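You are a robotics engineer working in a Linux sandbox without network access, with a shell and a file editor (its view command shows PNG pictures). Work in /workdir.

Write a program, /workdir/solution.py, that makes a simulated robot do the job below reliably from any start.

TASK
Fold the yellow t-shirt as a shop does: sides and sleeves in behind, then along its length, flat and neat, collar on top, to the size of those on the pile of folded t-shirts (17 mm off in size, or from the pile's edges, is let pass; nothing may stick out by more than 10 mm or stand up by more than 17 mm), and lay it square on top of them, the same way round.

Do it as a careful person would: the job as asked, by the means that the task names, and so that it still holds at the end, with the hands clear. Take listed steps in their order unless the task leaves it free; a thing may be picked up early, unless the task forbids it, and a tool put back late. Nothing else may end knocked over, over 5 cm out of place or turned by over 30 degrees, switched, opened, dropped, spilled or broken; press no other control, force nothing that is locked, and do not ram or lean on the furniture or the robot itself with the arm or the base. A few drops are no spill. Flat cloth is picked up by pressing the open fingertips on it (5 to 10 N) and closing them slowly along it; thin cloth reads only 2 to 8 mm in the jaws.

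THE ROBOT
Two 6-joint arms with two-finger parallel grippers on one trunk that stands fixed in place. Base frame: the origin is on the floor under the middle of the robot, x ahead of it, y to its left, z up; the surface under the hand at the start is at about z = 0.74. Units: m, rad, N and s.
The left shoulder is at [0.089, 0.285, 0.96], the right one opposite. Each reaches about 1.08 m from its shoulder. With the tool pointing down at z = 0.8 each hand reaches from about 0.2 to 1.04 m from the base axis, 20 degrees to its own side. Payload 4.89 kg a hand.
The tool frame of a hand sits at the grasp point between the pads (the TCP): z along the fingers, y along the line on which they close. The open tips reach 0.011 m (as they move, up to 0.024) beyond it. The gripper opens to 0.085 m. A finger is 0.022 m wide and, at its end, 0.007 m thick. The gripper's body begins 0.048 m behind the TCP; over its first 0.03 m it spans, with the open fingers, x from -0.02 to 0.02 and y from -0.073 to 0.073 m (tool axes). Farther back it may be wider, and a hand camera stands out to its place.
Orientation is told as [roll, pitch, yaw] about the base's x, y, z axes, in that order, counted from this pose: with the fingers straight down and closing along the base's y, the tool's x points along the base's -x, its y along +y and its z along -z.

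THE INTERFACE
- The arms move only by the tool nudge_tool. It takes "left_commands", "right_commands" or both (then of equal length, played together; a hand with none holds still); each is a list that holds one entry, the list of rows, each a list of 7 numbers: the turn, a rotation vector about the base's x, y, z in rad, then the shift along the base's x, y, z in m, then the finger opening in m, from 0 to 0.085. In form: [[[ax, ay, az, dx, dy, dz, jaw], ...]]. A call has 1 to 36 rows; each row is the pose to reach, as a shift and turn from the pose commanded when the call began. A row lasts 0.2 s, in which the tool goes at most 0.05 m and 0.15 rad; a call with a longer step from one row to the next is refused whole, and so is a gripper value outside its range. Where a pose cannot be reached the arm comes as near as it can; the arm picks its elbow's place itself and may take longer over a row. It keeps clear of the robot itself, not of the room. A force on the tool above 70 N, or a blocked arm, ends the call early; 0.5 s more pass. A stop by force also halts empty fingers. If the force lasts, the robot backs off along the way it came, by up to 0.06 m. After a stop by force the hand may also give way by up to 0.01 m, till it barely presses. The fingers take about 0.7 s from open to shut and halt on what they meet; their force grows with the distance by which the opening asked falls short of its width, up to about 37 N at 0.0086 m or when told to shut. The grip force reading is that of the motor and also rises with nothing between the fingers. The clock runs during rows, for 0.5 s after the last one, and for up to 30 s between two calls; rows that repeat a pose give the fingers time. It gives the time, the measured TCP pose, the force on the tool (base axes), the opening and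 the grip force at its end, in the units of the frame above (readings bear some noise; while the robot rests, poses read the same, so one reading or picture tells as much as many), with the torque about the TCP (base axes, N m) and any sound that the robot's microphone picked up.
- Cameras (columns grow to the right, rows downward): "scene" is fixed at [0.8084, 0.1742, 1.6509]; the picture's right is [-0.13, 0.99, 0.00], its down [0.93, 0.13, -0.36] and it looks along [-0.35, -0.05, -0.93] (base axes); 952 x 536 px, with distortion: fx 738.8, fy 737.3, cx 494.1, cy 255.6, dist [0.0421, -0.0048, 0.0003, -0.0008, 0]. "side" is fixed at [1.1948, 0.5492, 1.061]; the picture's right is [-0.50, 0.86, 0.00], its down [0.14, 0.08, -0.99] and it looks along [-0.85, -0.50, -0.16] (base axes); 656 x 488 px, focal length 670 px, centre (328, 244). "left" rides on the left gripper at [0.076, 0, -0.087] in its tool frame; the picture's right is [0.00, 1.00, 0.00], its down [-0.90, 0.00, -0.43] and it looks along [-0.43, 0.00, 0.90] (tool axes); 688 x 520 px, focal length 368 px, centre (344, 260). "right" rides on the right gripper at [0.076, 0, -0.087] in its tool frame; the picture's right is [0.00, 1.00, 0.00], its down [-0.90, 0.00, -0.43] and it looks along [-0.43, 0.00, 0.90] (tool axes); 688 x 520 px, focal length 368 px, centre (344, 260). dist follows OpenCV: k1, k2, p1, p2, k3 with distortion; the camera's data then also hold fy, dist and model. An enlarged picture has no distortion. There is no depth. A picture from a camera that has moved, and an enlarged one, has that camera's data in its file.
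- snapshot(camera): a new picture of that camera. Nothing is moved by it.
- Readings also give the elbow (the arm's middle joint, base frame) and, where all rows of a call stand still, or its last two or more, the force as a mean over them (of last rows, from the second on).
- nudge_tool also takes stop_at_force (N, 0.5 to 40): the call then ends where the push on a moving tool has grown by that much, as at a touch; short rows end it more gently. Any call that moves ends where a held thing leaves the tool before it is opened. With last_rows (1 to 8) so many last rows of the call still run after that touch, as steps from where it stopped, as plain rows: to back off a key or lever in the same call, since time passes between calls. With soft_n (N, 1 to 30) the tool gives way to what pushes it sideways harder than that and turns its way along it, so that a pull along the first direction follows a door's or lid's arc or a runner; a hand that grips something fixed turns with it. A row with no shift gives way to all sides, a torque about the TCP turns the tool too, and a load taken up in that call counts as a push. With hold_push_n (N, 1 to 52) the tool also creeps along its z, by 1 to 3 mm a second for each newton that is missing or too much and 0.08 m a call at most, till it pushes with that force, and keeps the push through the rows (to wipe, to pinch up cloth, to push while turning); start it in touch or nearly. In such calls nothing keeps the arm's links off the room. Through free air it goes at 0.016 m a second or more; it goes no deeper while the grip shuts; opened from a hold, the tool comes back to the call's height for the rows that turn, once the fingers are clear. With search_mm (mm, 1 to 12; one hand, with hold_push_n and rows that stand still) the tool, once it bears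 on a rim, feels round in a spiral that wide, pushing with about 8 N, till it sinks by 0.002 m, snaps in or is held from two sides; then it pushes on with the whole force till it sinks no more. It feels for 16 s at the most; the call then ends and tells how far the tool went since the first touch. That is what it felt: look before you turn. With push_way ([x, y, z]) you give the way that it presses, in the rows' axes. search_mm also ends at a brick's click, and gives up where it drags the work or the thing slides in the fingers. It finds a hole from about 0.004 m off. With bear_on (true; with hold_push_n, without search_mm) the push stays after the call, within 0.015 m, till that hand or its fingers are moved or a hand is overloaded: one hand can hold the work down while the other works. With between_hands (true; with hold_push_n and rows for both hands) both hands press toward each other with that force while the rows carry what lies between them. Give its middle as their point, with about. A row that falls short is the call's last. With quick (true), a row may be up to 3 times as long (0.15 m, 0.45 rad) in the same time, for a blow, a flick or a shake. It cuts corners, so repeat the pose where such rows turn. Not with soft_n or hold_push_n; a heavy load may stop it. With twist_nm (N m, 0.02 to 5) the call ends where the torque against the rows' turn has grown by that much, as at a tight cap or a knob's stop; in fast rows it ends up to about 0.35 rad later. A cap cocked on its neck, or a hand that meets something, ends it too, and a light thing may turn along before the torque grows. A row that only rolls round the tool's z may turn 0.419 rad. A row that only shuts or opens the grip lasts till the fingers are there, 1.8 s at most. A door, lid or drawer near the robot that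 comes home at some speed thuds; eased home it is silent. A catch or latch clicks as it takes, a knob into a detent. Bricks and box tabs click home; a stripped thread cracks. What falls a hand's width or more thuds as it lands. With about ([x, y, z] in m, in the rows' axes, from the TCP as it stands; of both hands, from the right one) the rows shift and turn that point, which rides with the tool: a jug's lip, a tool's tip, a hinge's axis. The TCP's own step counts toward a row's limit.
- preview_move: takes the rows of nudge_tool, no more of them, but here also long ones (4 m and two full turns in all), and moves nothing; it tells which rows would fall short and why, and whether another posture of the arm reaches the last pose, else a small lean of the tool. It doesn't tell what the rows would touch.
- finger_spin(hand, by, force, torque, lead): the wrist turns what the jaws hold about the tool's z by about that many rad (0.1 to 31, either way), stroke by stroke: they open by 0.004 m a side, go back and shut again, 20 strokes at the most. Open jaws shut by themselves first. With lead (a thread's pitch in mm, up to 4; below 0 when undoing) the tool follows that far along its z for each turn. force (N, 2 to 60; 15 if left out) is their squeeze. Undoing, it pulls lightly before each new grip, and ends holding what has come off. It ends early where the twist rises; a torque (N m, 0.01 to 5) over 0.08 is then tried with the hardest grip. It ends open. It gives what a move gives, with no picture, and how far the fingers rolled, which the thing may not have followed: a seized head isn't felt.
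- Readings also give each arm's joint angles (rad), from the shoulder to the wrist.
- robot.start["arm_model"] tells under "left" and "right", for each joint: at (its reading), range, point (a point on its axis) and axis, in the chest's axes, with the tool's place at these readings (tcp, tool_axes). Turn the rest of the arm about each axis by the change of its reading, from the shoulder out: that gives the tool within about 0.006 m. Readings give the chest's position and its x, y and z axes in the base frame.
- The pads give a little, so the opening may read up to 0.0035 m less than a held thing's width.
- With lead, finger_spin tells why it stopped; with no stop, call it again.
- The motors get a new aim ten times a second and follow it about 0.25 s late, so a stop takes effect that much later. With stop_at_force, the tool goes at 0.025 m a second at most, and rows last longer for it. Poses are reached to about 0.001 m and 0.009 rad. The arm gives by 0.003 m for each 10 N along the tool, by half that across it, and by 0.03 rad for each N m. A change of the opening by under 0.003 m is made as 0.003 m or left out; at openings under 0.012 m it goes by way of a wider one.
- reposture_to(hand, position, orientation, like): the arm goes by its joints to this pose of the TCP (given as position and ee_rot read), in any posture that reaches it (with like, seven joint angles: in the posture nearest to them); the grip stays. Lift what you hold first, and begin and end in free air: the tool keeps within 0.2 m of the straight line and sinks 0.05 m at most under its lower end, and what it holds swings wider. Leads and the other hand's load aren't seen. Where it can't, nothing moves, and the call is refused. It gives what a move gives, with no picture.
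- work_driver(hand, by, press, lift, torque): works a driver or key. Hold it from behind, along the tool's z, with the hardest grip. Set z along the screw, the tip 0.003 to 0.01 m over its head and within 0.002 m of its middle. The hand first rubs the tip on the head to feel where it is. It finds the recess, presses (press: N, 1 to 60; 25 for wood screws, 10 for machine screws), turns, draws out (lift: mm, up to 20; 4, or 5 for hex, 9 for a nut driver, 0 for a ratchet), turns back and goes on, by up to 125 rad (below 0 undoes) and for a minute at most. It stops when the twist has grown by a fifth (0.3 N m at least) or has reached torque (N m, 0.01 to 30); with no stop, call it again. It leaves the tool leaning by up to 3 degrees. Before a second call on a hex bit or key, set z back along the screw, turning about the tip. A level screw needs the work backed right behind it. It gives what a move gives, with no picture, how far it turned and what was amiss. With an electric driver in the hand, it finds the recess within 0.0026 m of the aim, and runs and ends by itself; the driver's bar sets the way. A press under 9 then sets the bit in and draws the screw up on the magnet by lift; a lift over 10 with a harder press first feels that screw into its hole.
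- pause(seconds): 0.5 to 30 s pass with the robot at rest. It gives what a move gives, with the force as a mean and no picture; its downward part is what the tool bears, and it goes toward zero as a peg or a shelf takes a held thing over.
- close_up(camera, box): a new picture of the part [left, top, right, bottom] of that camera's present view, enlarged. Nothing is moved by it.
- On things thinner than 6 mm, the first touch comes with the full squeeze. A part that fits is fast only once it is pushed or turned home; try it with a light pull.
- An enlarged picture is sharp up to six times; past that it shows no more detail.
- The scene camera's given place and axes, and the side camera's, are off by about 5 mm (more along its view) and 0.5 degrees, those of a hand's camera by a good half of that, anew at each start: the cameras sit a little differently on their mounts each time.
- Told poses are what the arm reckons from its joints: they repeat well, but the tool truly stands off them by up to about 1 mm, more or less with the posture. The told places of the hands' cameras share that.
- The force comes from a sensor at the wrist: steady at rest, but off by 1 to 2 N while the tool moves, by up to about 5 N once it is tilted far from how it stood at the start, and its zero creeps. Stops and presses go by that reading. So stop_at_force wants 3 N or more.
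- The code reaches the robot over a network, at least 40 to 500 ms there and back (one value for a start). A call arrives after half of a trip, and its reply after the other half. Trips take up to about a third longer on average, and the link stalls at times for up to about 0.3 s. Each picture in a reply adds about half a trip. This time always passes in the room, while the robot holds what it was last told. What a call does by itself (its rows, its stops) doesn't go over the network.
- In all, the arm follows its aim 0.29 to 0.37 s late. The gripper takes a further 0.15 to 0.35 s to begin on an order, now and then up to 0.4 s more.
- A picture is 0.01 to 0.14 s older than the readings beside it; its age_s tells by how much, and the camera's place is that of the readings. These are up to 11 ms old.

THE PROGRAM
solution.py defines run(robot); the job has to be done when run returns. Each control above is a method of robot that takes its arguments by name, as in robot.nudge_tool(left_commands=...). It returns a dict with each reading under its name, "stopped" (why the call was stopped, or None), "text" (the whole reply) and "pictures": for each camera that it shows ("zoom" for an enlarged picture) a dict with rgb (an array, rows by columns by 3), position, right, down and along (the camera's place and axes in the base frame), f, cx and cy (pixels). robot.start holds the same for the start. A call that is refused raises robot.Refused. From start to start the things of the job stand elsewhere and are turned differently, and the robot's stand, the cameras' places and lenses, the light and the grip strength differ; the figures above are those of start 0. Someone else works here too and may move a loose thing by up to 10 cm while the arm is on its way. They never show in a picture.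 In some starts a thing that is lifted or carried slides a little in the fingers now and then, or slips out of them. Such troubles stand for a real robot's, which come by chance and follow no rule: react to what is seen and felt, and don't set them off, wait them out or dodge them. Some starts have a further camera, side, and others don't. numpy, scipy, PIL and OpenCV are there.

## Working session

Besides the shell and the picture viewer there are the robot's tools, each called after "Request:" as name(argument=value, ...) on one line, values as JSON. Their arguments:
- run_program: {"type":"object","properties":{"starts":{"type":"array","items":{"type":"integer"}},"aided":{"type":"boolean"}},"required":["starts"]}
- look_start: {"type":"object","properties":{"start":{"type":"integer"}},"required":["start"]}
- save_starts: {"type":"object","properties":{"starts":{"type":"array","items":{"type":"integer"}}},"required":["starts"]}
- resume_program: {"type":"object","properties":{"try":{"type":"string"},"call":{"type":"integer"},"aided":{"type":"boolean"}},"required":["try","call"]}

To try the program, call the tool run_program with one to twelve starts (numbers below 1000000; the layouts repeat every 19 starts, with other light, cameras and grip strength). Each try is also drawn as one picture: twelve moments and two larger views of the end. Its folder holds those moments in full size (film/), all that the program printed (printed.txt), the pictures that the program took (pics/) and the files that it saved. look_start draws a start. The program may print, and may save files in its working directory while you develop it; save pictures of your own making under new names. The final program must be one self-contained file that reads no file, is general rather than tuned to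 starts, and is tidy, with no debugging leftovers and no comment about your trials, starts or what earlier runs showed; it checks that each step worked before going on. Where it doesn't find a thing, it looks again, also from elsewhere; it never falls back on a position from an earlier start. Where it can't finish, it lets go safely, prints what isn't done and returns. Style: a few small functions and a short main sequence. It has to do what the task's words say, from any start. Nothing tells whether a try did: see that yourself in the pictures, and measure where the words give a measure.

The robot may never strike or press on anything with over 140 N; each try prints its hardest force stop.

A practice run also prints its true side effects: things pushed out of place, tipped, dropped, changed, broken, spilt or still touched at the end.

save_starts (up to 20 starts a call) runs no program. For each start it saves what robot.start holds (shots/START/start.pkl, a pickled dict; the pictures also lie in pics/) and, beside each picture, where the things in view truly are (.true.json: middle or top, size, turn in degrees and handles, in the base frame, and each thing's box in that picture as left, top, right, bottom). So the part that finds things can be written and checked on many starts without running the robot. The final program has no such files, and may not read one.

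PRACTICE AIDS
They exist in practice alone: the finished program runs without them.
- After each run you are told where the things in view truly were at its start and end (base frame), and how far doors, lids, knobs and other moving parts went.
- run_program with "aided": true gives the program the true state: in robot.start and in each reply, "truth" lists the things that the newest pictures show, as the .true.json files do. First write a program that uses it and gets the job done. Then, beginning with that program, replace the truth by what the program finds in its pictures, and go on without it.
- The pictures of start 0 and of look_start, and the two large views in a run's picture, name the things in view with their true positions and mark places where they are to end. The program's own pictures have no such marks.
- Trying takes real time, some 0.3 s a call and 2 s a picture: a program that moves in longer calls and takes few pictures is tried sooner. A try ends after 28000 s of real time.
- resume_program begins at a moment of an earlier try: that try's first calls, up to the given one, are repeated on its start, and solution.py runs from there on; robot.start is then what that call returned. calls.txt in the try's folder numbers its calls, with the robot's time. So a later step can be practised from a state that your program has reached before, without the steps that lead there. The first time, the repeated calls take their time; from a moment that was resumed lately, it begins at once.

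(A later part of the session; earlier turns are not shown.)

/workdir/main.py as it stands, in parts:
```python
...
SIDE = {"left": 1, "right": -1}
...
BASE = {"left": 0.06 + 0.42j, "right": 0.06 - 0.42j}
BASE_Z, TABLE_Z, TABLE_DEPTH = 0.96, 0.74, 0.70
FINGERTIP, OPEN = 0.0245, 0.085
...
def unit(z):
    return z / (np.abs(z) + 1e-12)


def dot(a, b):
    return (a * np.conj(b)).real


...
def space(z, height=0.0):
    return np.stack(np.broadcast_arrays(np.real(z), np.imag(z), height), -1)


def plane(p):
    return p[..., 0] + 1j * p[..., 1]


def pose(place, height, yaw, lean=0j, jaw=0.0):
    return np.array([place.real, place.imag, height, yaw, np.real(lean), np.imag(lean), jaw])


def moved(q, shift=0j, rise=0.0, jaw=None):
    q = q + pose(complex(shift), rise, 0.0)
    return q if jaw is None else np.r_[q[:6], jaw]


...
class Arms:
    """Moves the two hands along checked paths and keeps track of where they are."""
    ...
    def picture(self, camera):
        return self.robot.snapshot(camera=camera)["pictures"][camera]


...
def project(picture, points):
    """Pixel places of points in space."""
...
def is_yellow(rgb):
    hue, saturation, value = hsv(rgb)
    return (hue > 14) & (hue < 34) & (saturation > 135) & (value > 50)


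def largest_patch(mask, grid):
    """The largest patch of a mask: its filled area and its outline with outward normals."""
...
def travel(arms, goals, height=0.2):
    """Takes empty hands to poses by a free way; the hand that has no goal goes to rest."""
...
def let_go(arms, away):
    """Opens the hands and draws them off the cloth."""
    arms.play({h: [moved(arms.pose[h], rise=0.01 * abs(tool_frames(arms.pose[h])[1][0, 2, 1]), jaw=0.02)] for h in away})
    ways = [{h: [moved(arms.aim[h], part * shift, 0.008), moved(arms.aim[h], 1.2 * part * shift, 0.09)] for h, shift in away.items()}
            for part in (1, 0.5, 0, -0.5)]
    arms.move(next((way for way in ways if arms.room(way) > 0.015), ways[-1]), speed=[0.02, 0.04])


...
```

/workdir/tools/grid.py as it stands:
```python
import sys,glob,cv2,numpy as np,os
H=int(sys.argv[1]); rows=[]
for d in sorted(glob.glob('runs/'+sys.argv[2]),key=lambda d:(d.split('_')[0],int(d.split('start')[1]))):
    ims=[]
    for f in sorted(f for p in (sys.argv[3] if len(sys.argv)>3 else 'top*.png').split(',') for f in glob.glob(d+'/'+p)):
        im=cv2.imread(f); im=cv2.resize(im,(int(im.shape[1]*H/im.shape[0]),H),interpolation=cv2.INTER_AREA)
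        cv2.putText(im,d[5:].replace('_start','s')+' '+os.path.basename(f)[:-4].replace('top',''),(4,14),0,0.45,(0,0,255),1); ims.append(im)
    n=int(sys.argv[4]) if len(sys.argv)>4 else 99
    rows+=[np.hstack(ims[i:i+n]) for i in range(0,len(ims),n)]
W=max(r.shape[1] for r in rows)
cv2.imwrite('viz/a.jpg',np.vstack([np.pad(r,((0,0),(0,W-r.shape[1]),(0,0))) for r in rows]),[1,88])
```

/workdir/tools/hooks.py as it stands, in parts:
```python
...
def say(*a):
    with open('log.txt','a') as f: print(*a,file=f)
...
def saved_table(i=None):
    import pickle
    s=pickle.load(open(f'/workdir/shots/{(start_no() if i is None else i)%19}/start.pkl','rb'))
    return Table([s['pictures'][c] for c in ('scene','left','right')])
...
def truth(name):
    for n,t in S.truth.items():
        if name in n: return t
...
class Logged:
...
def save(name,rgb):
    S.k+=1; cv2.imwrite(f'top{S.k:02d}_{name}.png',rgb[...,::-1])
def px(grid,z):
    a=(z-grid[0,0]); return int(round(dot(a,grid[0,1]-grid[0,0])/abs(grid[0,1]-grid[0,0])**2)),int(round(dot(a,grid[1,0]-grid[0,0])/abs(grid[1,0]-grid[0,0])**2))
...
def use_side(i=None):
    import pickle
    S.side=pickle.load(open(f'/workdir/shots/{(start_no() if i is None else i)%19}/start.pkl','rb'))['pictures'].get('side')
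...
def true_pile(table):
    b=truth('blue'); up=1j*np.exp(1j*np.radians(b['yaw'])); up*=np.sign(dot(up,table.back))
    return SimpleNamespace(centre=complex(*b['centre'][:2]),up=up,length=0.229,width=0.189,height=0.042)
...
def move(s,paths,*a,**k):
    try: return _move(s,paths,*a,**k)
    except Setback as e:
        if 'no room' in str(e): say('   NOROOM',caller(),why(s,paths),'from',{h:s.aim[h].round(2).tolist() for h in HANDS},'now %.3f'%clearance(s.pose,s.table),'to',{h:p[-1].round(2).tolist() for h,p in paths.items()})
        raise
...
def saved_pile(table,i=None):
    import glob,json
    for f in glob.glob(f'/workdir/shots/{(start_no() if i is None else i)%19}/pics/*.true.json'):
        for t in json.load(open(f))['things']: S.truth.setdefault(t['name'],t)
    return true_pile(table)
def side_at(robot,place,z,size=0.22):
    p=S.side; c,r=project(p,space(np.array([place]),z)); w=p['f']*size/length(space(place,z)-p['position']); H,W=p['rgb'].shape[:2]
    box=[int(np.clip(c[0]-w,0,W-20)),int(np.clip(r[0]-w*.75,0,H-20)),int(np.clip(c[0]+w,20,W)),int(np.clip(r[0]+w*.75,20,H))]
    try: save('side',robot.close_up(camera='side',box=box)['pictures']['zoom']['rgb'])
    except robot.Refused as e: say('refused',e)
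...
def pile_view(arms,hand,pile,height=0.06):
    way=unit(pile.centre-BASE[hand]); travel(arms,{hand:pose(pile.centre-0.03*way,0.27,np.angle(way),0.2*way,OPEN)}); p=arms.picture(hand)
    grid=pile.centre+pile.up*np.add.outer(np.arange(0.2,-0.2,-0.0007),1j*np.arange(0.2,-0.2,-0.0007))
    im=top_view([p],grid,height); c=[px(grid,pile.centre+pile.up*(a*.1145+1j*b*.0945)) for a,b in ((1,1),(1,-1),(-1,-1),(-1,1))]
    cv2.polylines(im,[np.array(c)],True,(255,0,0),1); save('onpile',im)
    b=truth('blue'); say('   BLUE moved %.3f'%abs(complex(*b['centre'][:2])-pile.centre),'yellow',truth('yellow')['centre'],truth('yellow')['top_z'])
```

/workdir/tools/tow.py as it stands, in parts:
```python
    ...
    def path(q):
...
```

```bash
cd /workdir; python3 tools/grid.py 480 '021_*' 'top*.png' 4; grep -v "   K\|close_up\|snapshot" runs/021_*/log.txt | cut -c1-150
```

```text
begin Sat Dec 26 05:54:51 2026
   BUNDLE 0.208 x 0.202 extent [-0.105 -0.103  0.104]
[1 t=144.1 w=6] travel<pinch<tow_test | l [0.5857, -0.1893, 0.8698] F[-0.6, 0.8, -0.1] j0.0564 | r [0.4061, -0.6581, 1.085] F[0.5, 0.2, -0.1] j0.0852 
[2 t=145.8 w=22] pinch<tow_test | l [0.5862, -0.1898, 0.7658] F[-1.3, 2.0, 13.4] j0.058 
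[3 t=147.8 w=71] pinch<tow_test | l [0.5722, -0.168, 0.7724] F[1.6, -2.6, 16.1] j0.0068 
[4 t=154.8 w=213] tow_test | l [0.6702, 0.2068, 0.7832] F[-0.7, 1.0, 1.5] j0.0044 
[6 t=157.3 w=245] tow_test | l [0.8189, 0.2897, 0.8599] F[-0.2, 0.4, -0.1] j0.0044 
[8 t=159.3 w=297] tow_test | l [0.932, 0.352, 0.8298] F[-0.4, 0.1, -0.2] j0.0044 
[10 t=160.6 w=326] tow_test | l [0.9327, 0.3529, 0.8185] F[-1.0, 0.7, 5.7] j0.0044 
[12 t=163.7 w=388] let_go<tow_test | l [0.9326, 0.3531, 0.8166] F[1.0, 1.0, 1.7] j0.0196 
[13 t=165.3 w=420] let_go<tow_test | l [0.9518, 0.3643, 0.905] F[-0.6, 0.5, 0.2] j0.0196 
[14 t=167.9 w=424] travel<pile_view<tow_test | l [0.8476, 0.3285, 1.0348] F[0.1, 0.5, 0.2] j0.0852 | r [0.4064, -0.6581, 1.0849] F[-0.2, -0.3, 0.2] j0
   BLUE moved 0.028 yellow [0.863, 0.321, 0.788] 0.827
```

View /workdir/viz/a.jpg

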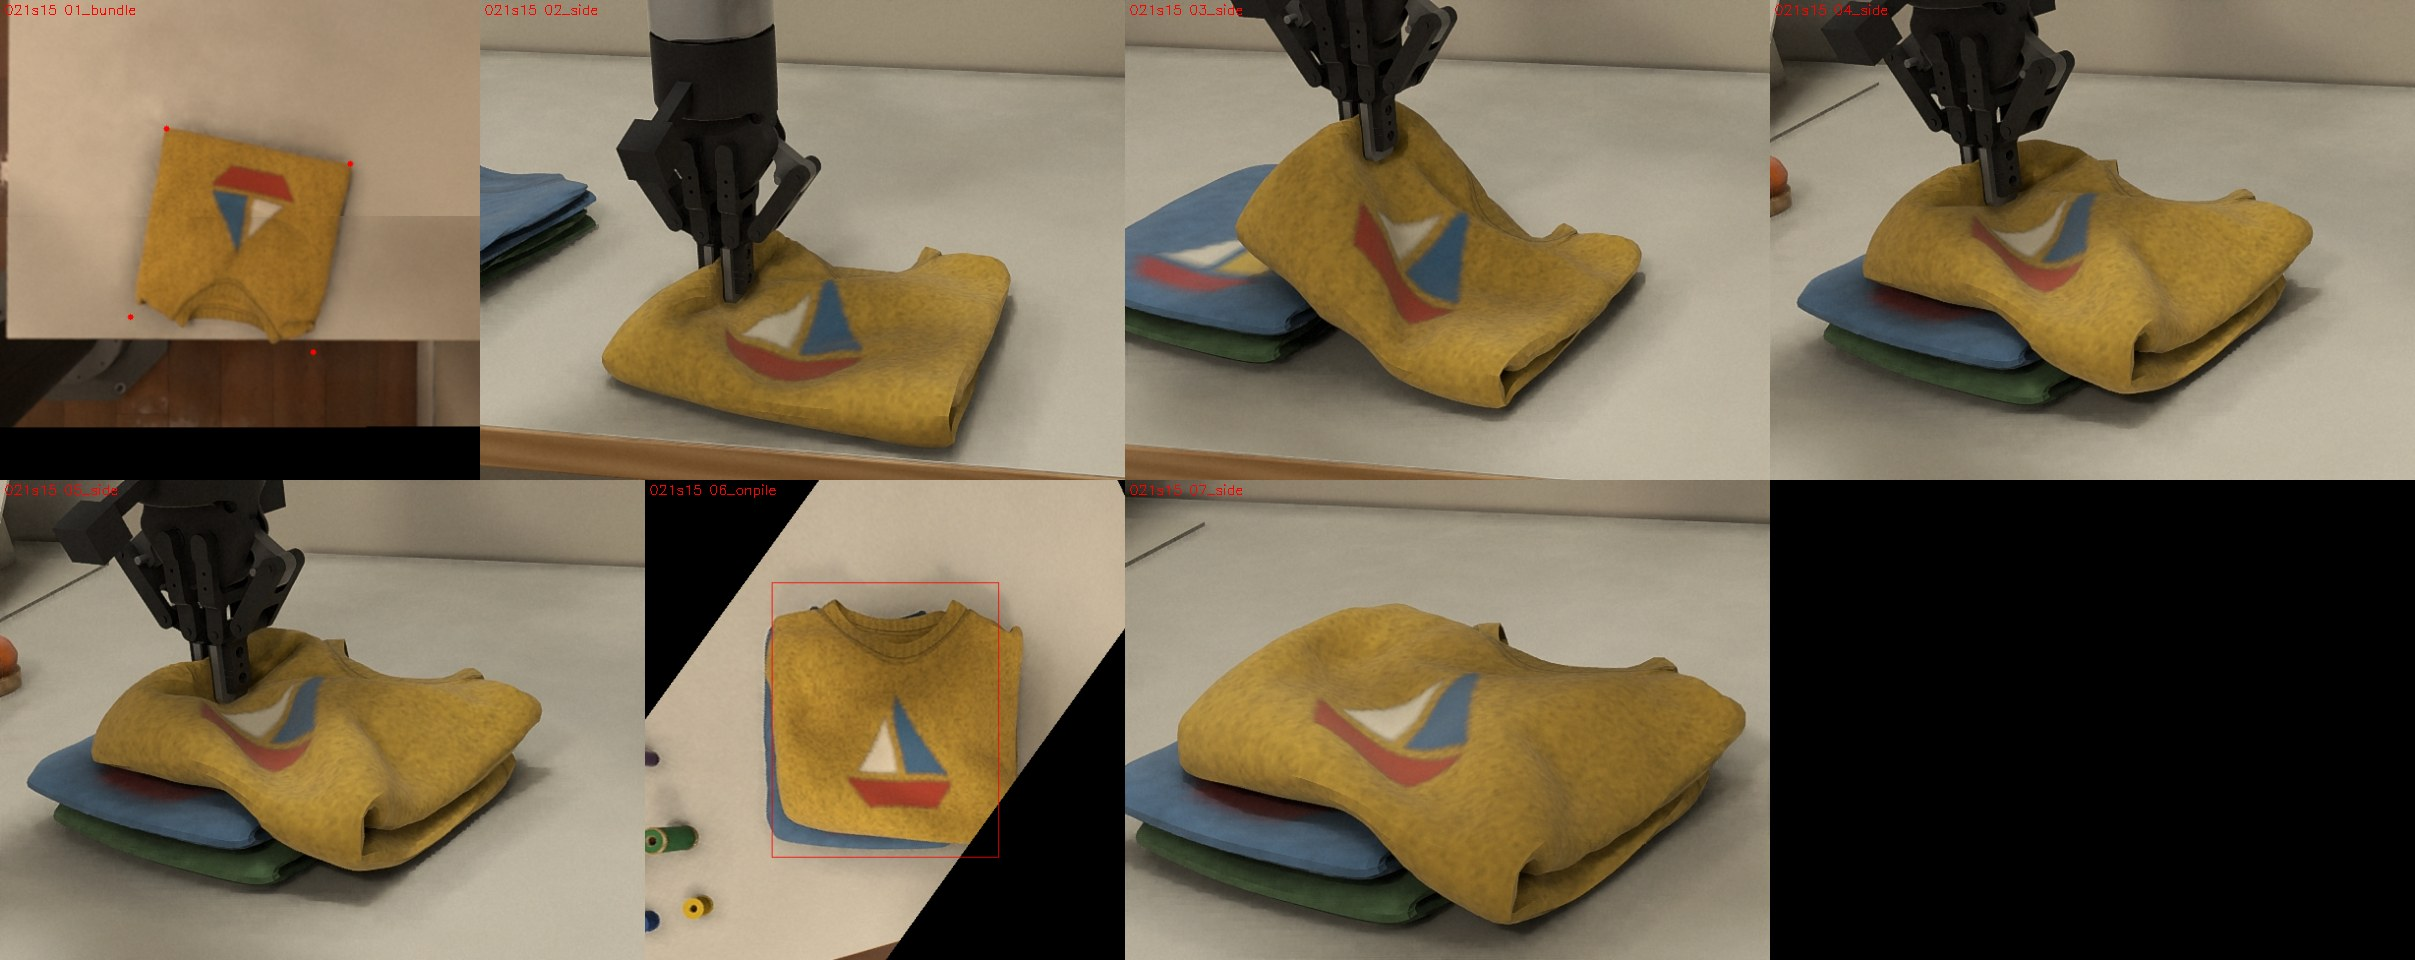

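```bash
cd /workdir
sed -n 58,68p runs/021_start15/calls.txt; cat >> tools/hooks.py <<'E'
def sweep(pictures,grid,low,high,step=0.0015,win=7):
    hs=np.arange(low,high,step); score=[]
    for h in hs:
        V=[]
        for p in pictures:
            g=cv2.remap(p['rgb'].astype(np.float32).sum(2),*project(p,space(grid,TABLE_Z+h)),cv2.INTER_LINEAR)
            g=cv2.GaussianBlur(g,(0,0),0.8)-cv2.GaussianBlur(g,(0,0),3); V.append(g/np.sqrt(cv2.GaussianBlur(g*g,(0,0),win/2)+0.3))
        score.append(cv2.GaussianBlur(sum(a*b for a,b in zip(V,V[1:])),(0,0),win/2))
    score=np.array(score); return hs[score.argmax(0)],score.max(0)/(len(pictures)-1)
def relief(arms,hand,centre,up,base,box=None,high=0.24):
    way=unit(centre-BASE[hand]); P=[]
    for s in (-1,0,1):
        travel(arms,{hand:pose(centre+0.015*way+0.045j*s*way,high+base,np.angle(way),0.05*way,OPEN)}); P.append(arms.picture(hand))
    grid=centre+up*np.add.outer(np.arange(0.16,-0.16,-0.001),1j*np.arange(0.16,-0.16,-0.001))
    H,c=sweep(P,grid,base-0.01,base+0.07); H=cv2.medianBlur((H-base).astype(np.float32),5)
    im=cv2.remap(P[1]['rgb'],*project(P[1],space(grid,TABLE_Z+base+0.02)),cv2.INTER_LINEAR)
    m=largest_patch(is_yellow(im),grid).filled; inner=cv2.erode(m.astype(np.uint8),np.ones((13,13)))>0
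    col=cv2.applyColorMap(np.clip(H/0.05*255,0,255).astype(np.uint8),cv2.COLORMAP_JET)[...,::-1].copy(); col[~m]=255
    if box is not None: cv2.polylines(im,[np.array([px(grid,box.centre+box.up*(a*.1145+1j*b*.0945)) for a,b in ((1,1),(1,-1),(-1,-1),(-1,1))])],True,(255,0,0),1)
    save('relief',np.hstack([im,col])); say('   RELIEF mm 10/50/90/99:',np.round(1000*np.percentile(H[inner],[10,50,90,99])),'true top %.3f'%(truth('yellow')['top_z']-0.74-base))
def pile_now(table,pile):
    now=true_pile(table); say('   BLUE moved %.3f turned %.1f'%(abs(now.centre-pile.centre),np.degrees(np.angle(now.up/pile.up)))); return now
E
cat > solution.py <<'E'
import sys; sys.path.insert(0,'/workdir/tools')
from tow import *
def run(robot):
    robot=Logged(robot); use_side(); arms=Arms(robot,saved_table()); pile=saved_pile(arms.table); hand='left'
    arms.pose[hand][6]=0; q=arms.pose[hand].copy(); hf=1j*pile.up*np.sign(dot(1j*pile.up,arms.table.along))
    near=pile.centre-0.0945*hf
    at=lambda x,h: moved(q,near+x*hf-plane(q),h-q[2],0)
    for part in ([at(-0.06,0.06),at(-0.02,0.095),at(0.04,0.125)],[at(0.08,0.135),at(0.115,0.125)],[at(0.14,0.09),at(0.155,0.058)]):
        arms.move({hand:part},0.03); side_at(robot,plane(arms.pose[hand])-0.05*hf,0.79,0.2)
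    let_go(arms,{hand:0.02*hf}); side_at(robot,pile.centre,0.79,0.16); pile_view(arms,hand,pile)
    now=pile_now(arms.table,pile); relief(arms,hand,now.centre,now.up,0.042,now)
E
python3 - <<'E'
import sys; sys.path[:0]=['/workdir/tools','/workdir']
import py_compile; py_compile.compile('/workdir/solution.py')
E
python3 tools/mock2.py 15 "021_start15/pics/*_left.png"
```

```text
58 133.0 s snapshot
59 138.2 s nudge_tool
60 138.4 s snapshot
61 144.1 s nudge_tool
62 145.8 s nudge_tool
63 147.8 s nudge_tool
64 154.8 s nudge_tool
65 155.0 s close_up
66 157.3 s nudge_tool
67 157.4 s close_up
68 159.3 s nudge_toolTraceback (most recent call last):
  File "/workdir/tools/mock2.py", line 34, in <module>
    m=Mock(st,pics); solution.run(m); print('clock',m.st['clock']); os.system(r'grep -v "^\[" log.txt | grep -v "   K " | grep -v "^right_\|^left_\|^chest\|^clock" | cut -c1-600')
                     ~~~~~~~~~~~~^^^
  File "/workdir/solution.py", line 11, in run
    now=pile_now(arms.table,pile); relief(arms,hand,now.centre,now.up,0.042,now)
                                   ~~~~~~^^^^^^^^^^^^^^^^^^^^^^^^^^^^^^^^^^^^^^^
  File "/workdir/tools/hooks.py", line 162, in relief
    m=largest_patch(is_yellow(im),grid).filled; inner=cv2.erode(m.astype(np.uint8),np.ones((13,13)))>0
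      ^^^^^^^^^^^^^^^^^^^^^^^^^^^^^^^^^^^^^^^^
AttributeError: 'NoneType' object has no attribute 'filled'
```

Request:
resume_program(try="021_start15", call=64, aided=true)

```text
start 15: the program ran to its end; ended at 173 s after 17 calls; force stops 0; side effects: none; picture: runs/022_start15/film.png
truly, at the start (base frame, m): yellow t-shirt middle [0.617, 0.132, 0.766], its own corners (two of the hem, then the upper outer ends) [[0.622, 0.114, 0.741], [0.649, 0.176, 0.741], [0.665, 0.214, 0.745], [0.597, 0.035, 0.741]], the middle of its top edge [0.71, 0.2, 0.741], 24% lying open; folded blue t-shirt middle [0.882, 0.325, 0.771], turned -151.0 degrees; folded green t-shirt middle [0.889, 0.318, 0.75], turned -153.0 degrees
truly, at the end (base frame, m): yellow t-shirt middle [0.865, 0.32, 0.795], its own corners (two of the hem, then the upper outer ends) [[0.933, 0.29, 0.794], [0.867, 0.239, 0.79], [0.842, 0.301, 0.807], [0.908, 0.326, 0.794]], the middle of its top edge [0.929, 0.241, 0.784], 29% lying open; folded blue t-shirt middle [0.882, 0.325, 0.771], turned -151.0 degrees; folded green t-shirt middle [0.889, 0.318, 0.75], turned -153.0 degrees; cotton reel middle [1.025, 0.522, 0.758], turned 45.0 degrees; needle case middle [1.093, 0.47, 0.768], turned 45.0 degrees; plastic bobbin middle [0.977, 0.574, 0.746], turned 45.0 degrees; cotton reel middle [1.066, 0.563, 0.758], turned 45.0 degrees; brass thimble middle [1.128, 0.519, 0.751], turned 45.0 degrees; plastic bobbin middle [1.017, 0.614, 0.746], turned 45.0 degrees; felt pincushion middle [1.192, 0.442, 0.758], turned -149.0 degrees; cotton reel middle [1.103, 0.609, 0.758], turned 45.0 degrees; plastic bobbin middle [1.053, 0.657, 0.746], turned 45.0 degrees
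```

```bash
cd /workdir; python3 tools/grid.py 440 '022_*' 'top*.png' 3; grep -v "   K\|close_up\|snapshot" runs/022_*/log.txt | cut -c1-120
```

```text
begin Sat Dec 26 06:07:31 2026
[1 t=157.3 w=251]  | l [0.8353, 0.2996, 0.8888] F[0.0, 0.5, -0.7] j0.0044 
[3 t=159.0 w=284]  | l [0.9001, 0.3355, 0.8893] F[-0.7, 0.6, -0.7] j0.0044 
[5 t=160.7 w=319]  | l [0.9351, 0.3548, 0.823] F[-1.3, 0.2, 1.0] j0.0048 
[7 t=162.4 w=347] let_go | l [0.9362, 0.3547, 0.8228] F[-0.4, 0.6, 0.7] j0.0196 
[8 t=164.0 w=365] let_go | l [0.9542, 0.3672, 0.9125] F[-0.4, 0.3, -0.8] j0.0196 
[10 t=166.8 w=376] travel<pile_view | l [0.8468, 0.3293, 1.0338] F[-0.2, 0.6, 0.1] j0.0852 | r [0.4068, -0.6565, 1.0839]
   BLUE moved 0.000 yellow [0.865, 0.32, 0.795] 0.828
   BLUE moved 0.000 turned -0.0
[12 t=169.3 w=380] travel<relief | l [0.8906, 0.2784, 1.0465] F[-0.3, 1.2, -0.1] j0.0852 | r [0.4063, -0.6571, 1.084] F[
[14 t=171.4 w=383] travel<relief | l [0.896, 0.3221, 1.0467] F[0.3, 0.8, 0.1] j0.0852 | r [0.4066, -0.6568, 1.084] F[-0.
[16 t=172.7 w=386] travel<relief | l [0.9006, 0.3666, 1.0468] F[-0.1, 0.4, -0.1] j0.0852 | r [0.4063, -0.657, 1.084] F[0
   RELIEF mm 10/50/90/99: [15. 24. 38. 69.] true top 0.046
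```

View /workdir/viz/a.jpg

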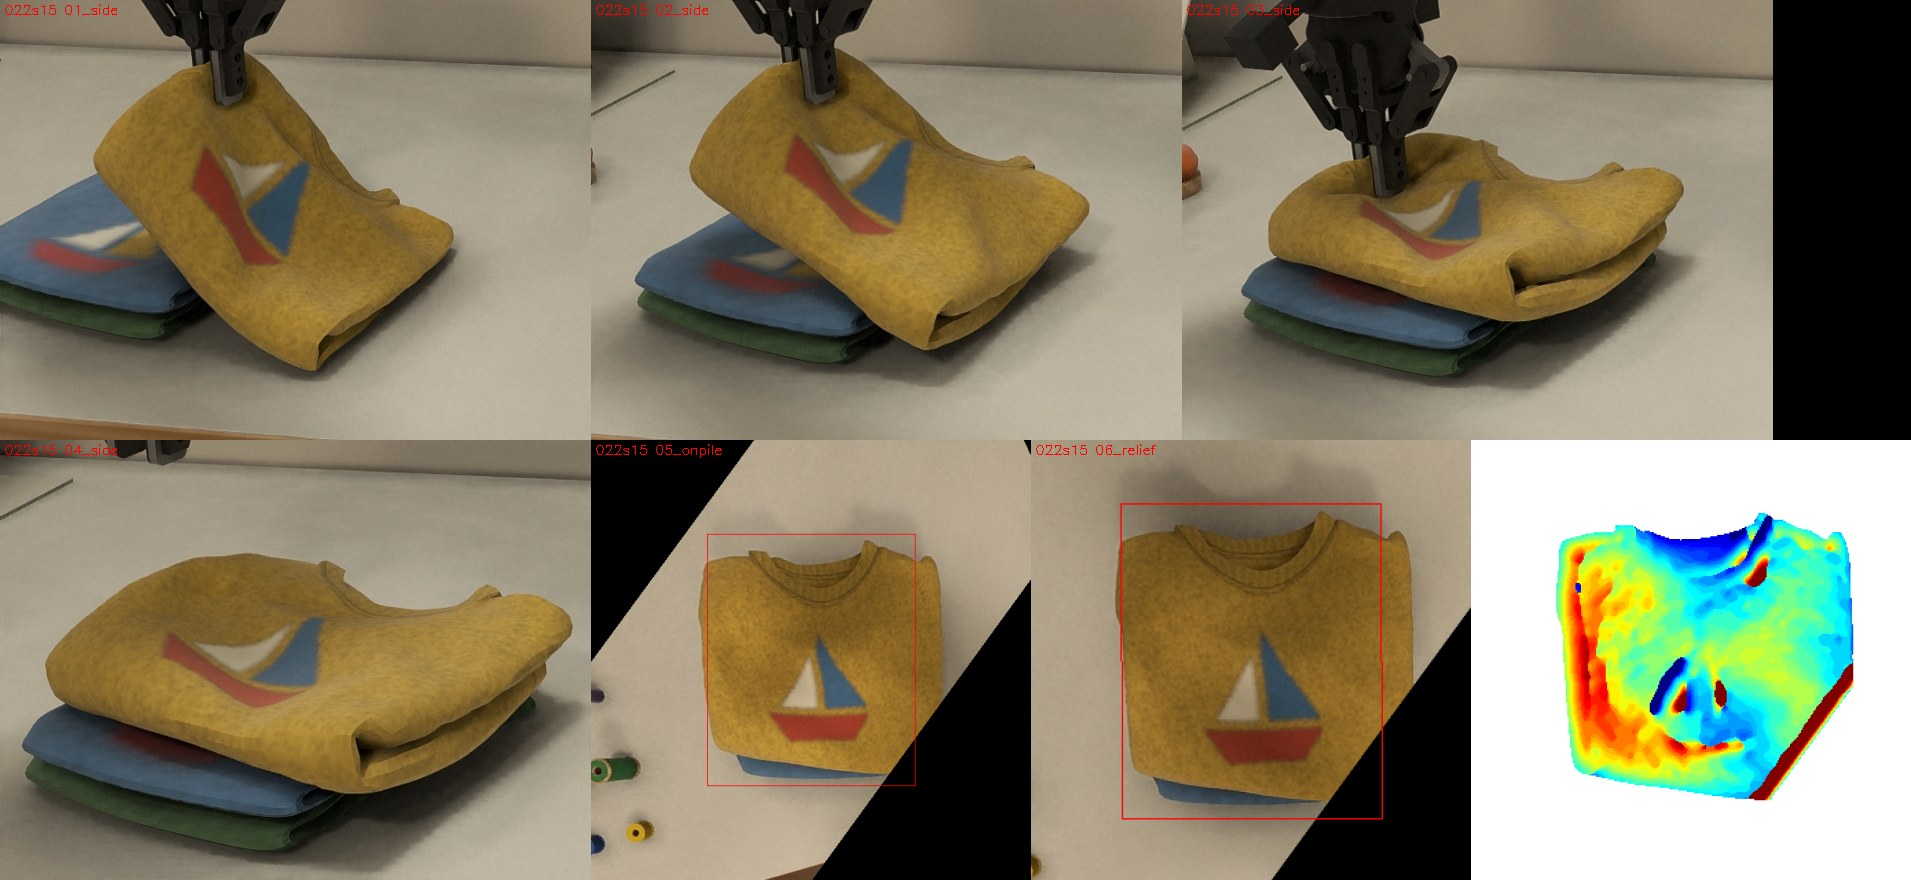

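```bash
cd /workdir && ls && wc -l main.py tools/*.py && cat solution.py
```

```text
__pycache__
main.py
pics
runs
shots
solution.py
start0
tools
viz
   781 main.py
   159 tools/base.py
    69 tools/dev.py
    40 tools/fit.py
    29 tools/geo.py
    11 tools/grid.py
   167 tools/hooks.py
   741 tools/main_v18.py
    10 tools/mk.py
    36 tools/mock.py
    34 tools/mock2.py
    20 tools/osheet.py
    16 tools/piles.py
    21 tools/sheet.py
    17 tools/t_fit.py
    32 tools/table.py
     9 tools/tops.py
    27 tools/tow.py
  2219 total
import sys; sys.path.insert(0,'/workdir/tools')
from tow import *
def run(robot):
    robot=Logged(robot); use_side(); arms=Arms(robot,saved_table()); pile=saved_pile(arms.table); hand='left'
    arms.pose[hand][6]=0; q=arms.pose[hand].copy(); hf=1j*pile.up*np.sign(dot(1j*pile.up,arms.table.along))
    near=pile.centre-0.0945*hf
    at=lambda x,h: moved(q,near+x*hf-plane(q),h-q[2],0)
    for part in ([at(-0.06,0.06),at(-0.02,0.095),at(0.04,0.125)],[at(0.08,0.135),at(0.115,0.125)],[at(0.14,0.09),at(0.155,0.058)]):
        arms.move({hand:part},0.03); side_at(robot,plane(arms.pose[hand])-0.05*hf,0.79,0.2)
    let_go(arms,{hand:0.02*hf}); side_at(robot,pile.centre,0.79,0.16); pile_view(arms,hand,pile)
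    now=pile_now(arms.table,pile); relief(arms,hand,now.centre,now.up,0.042,now)
```

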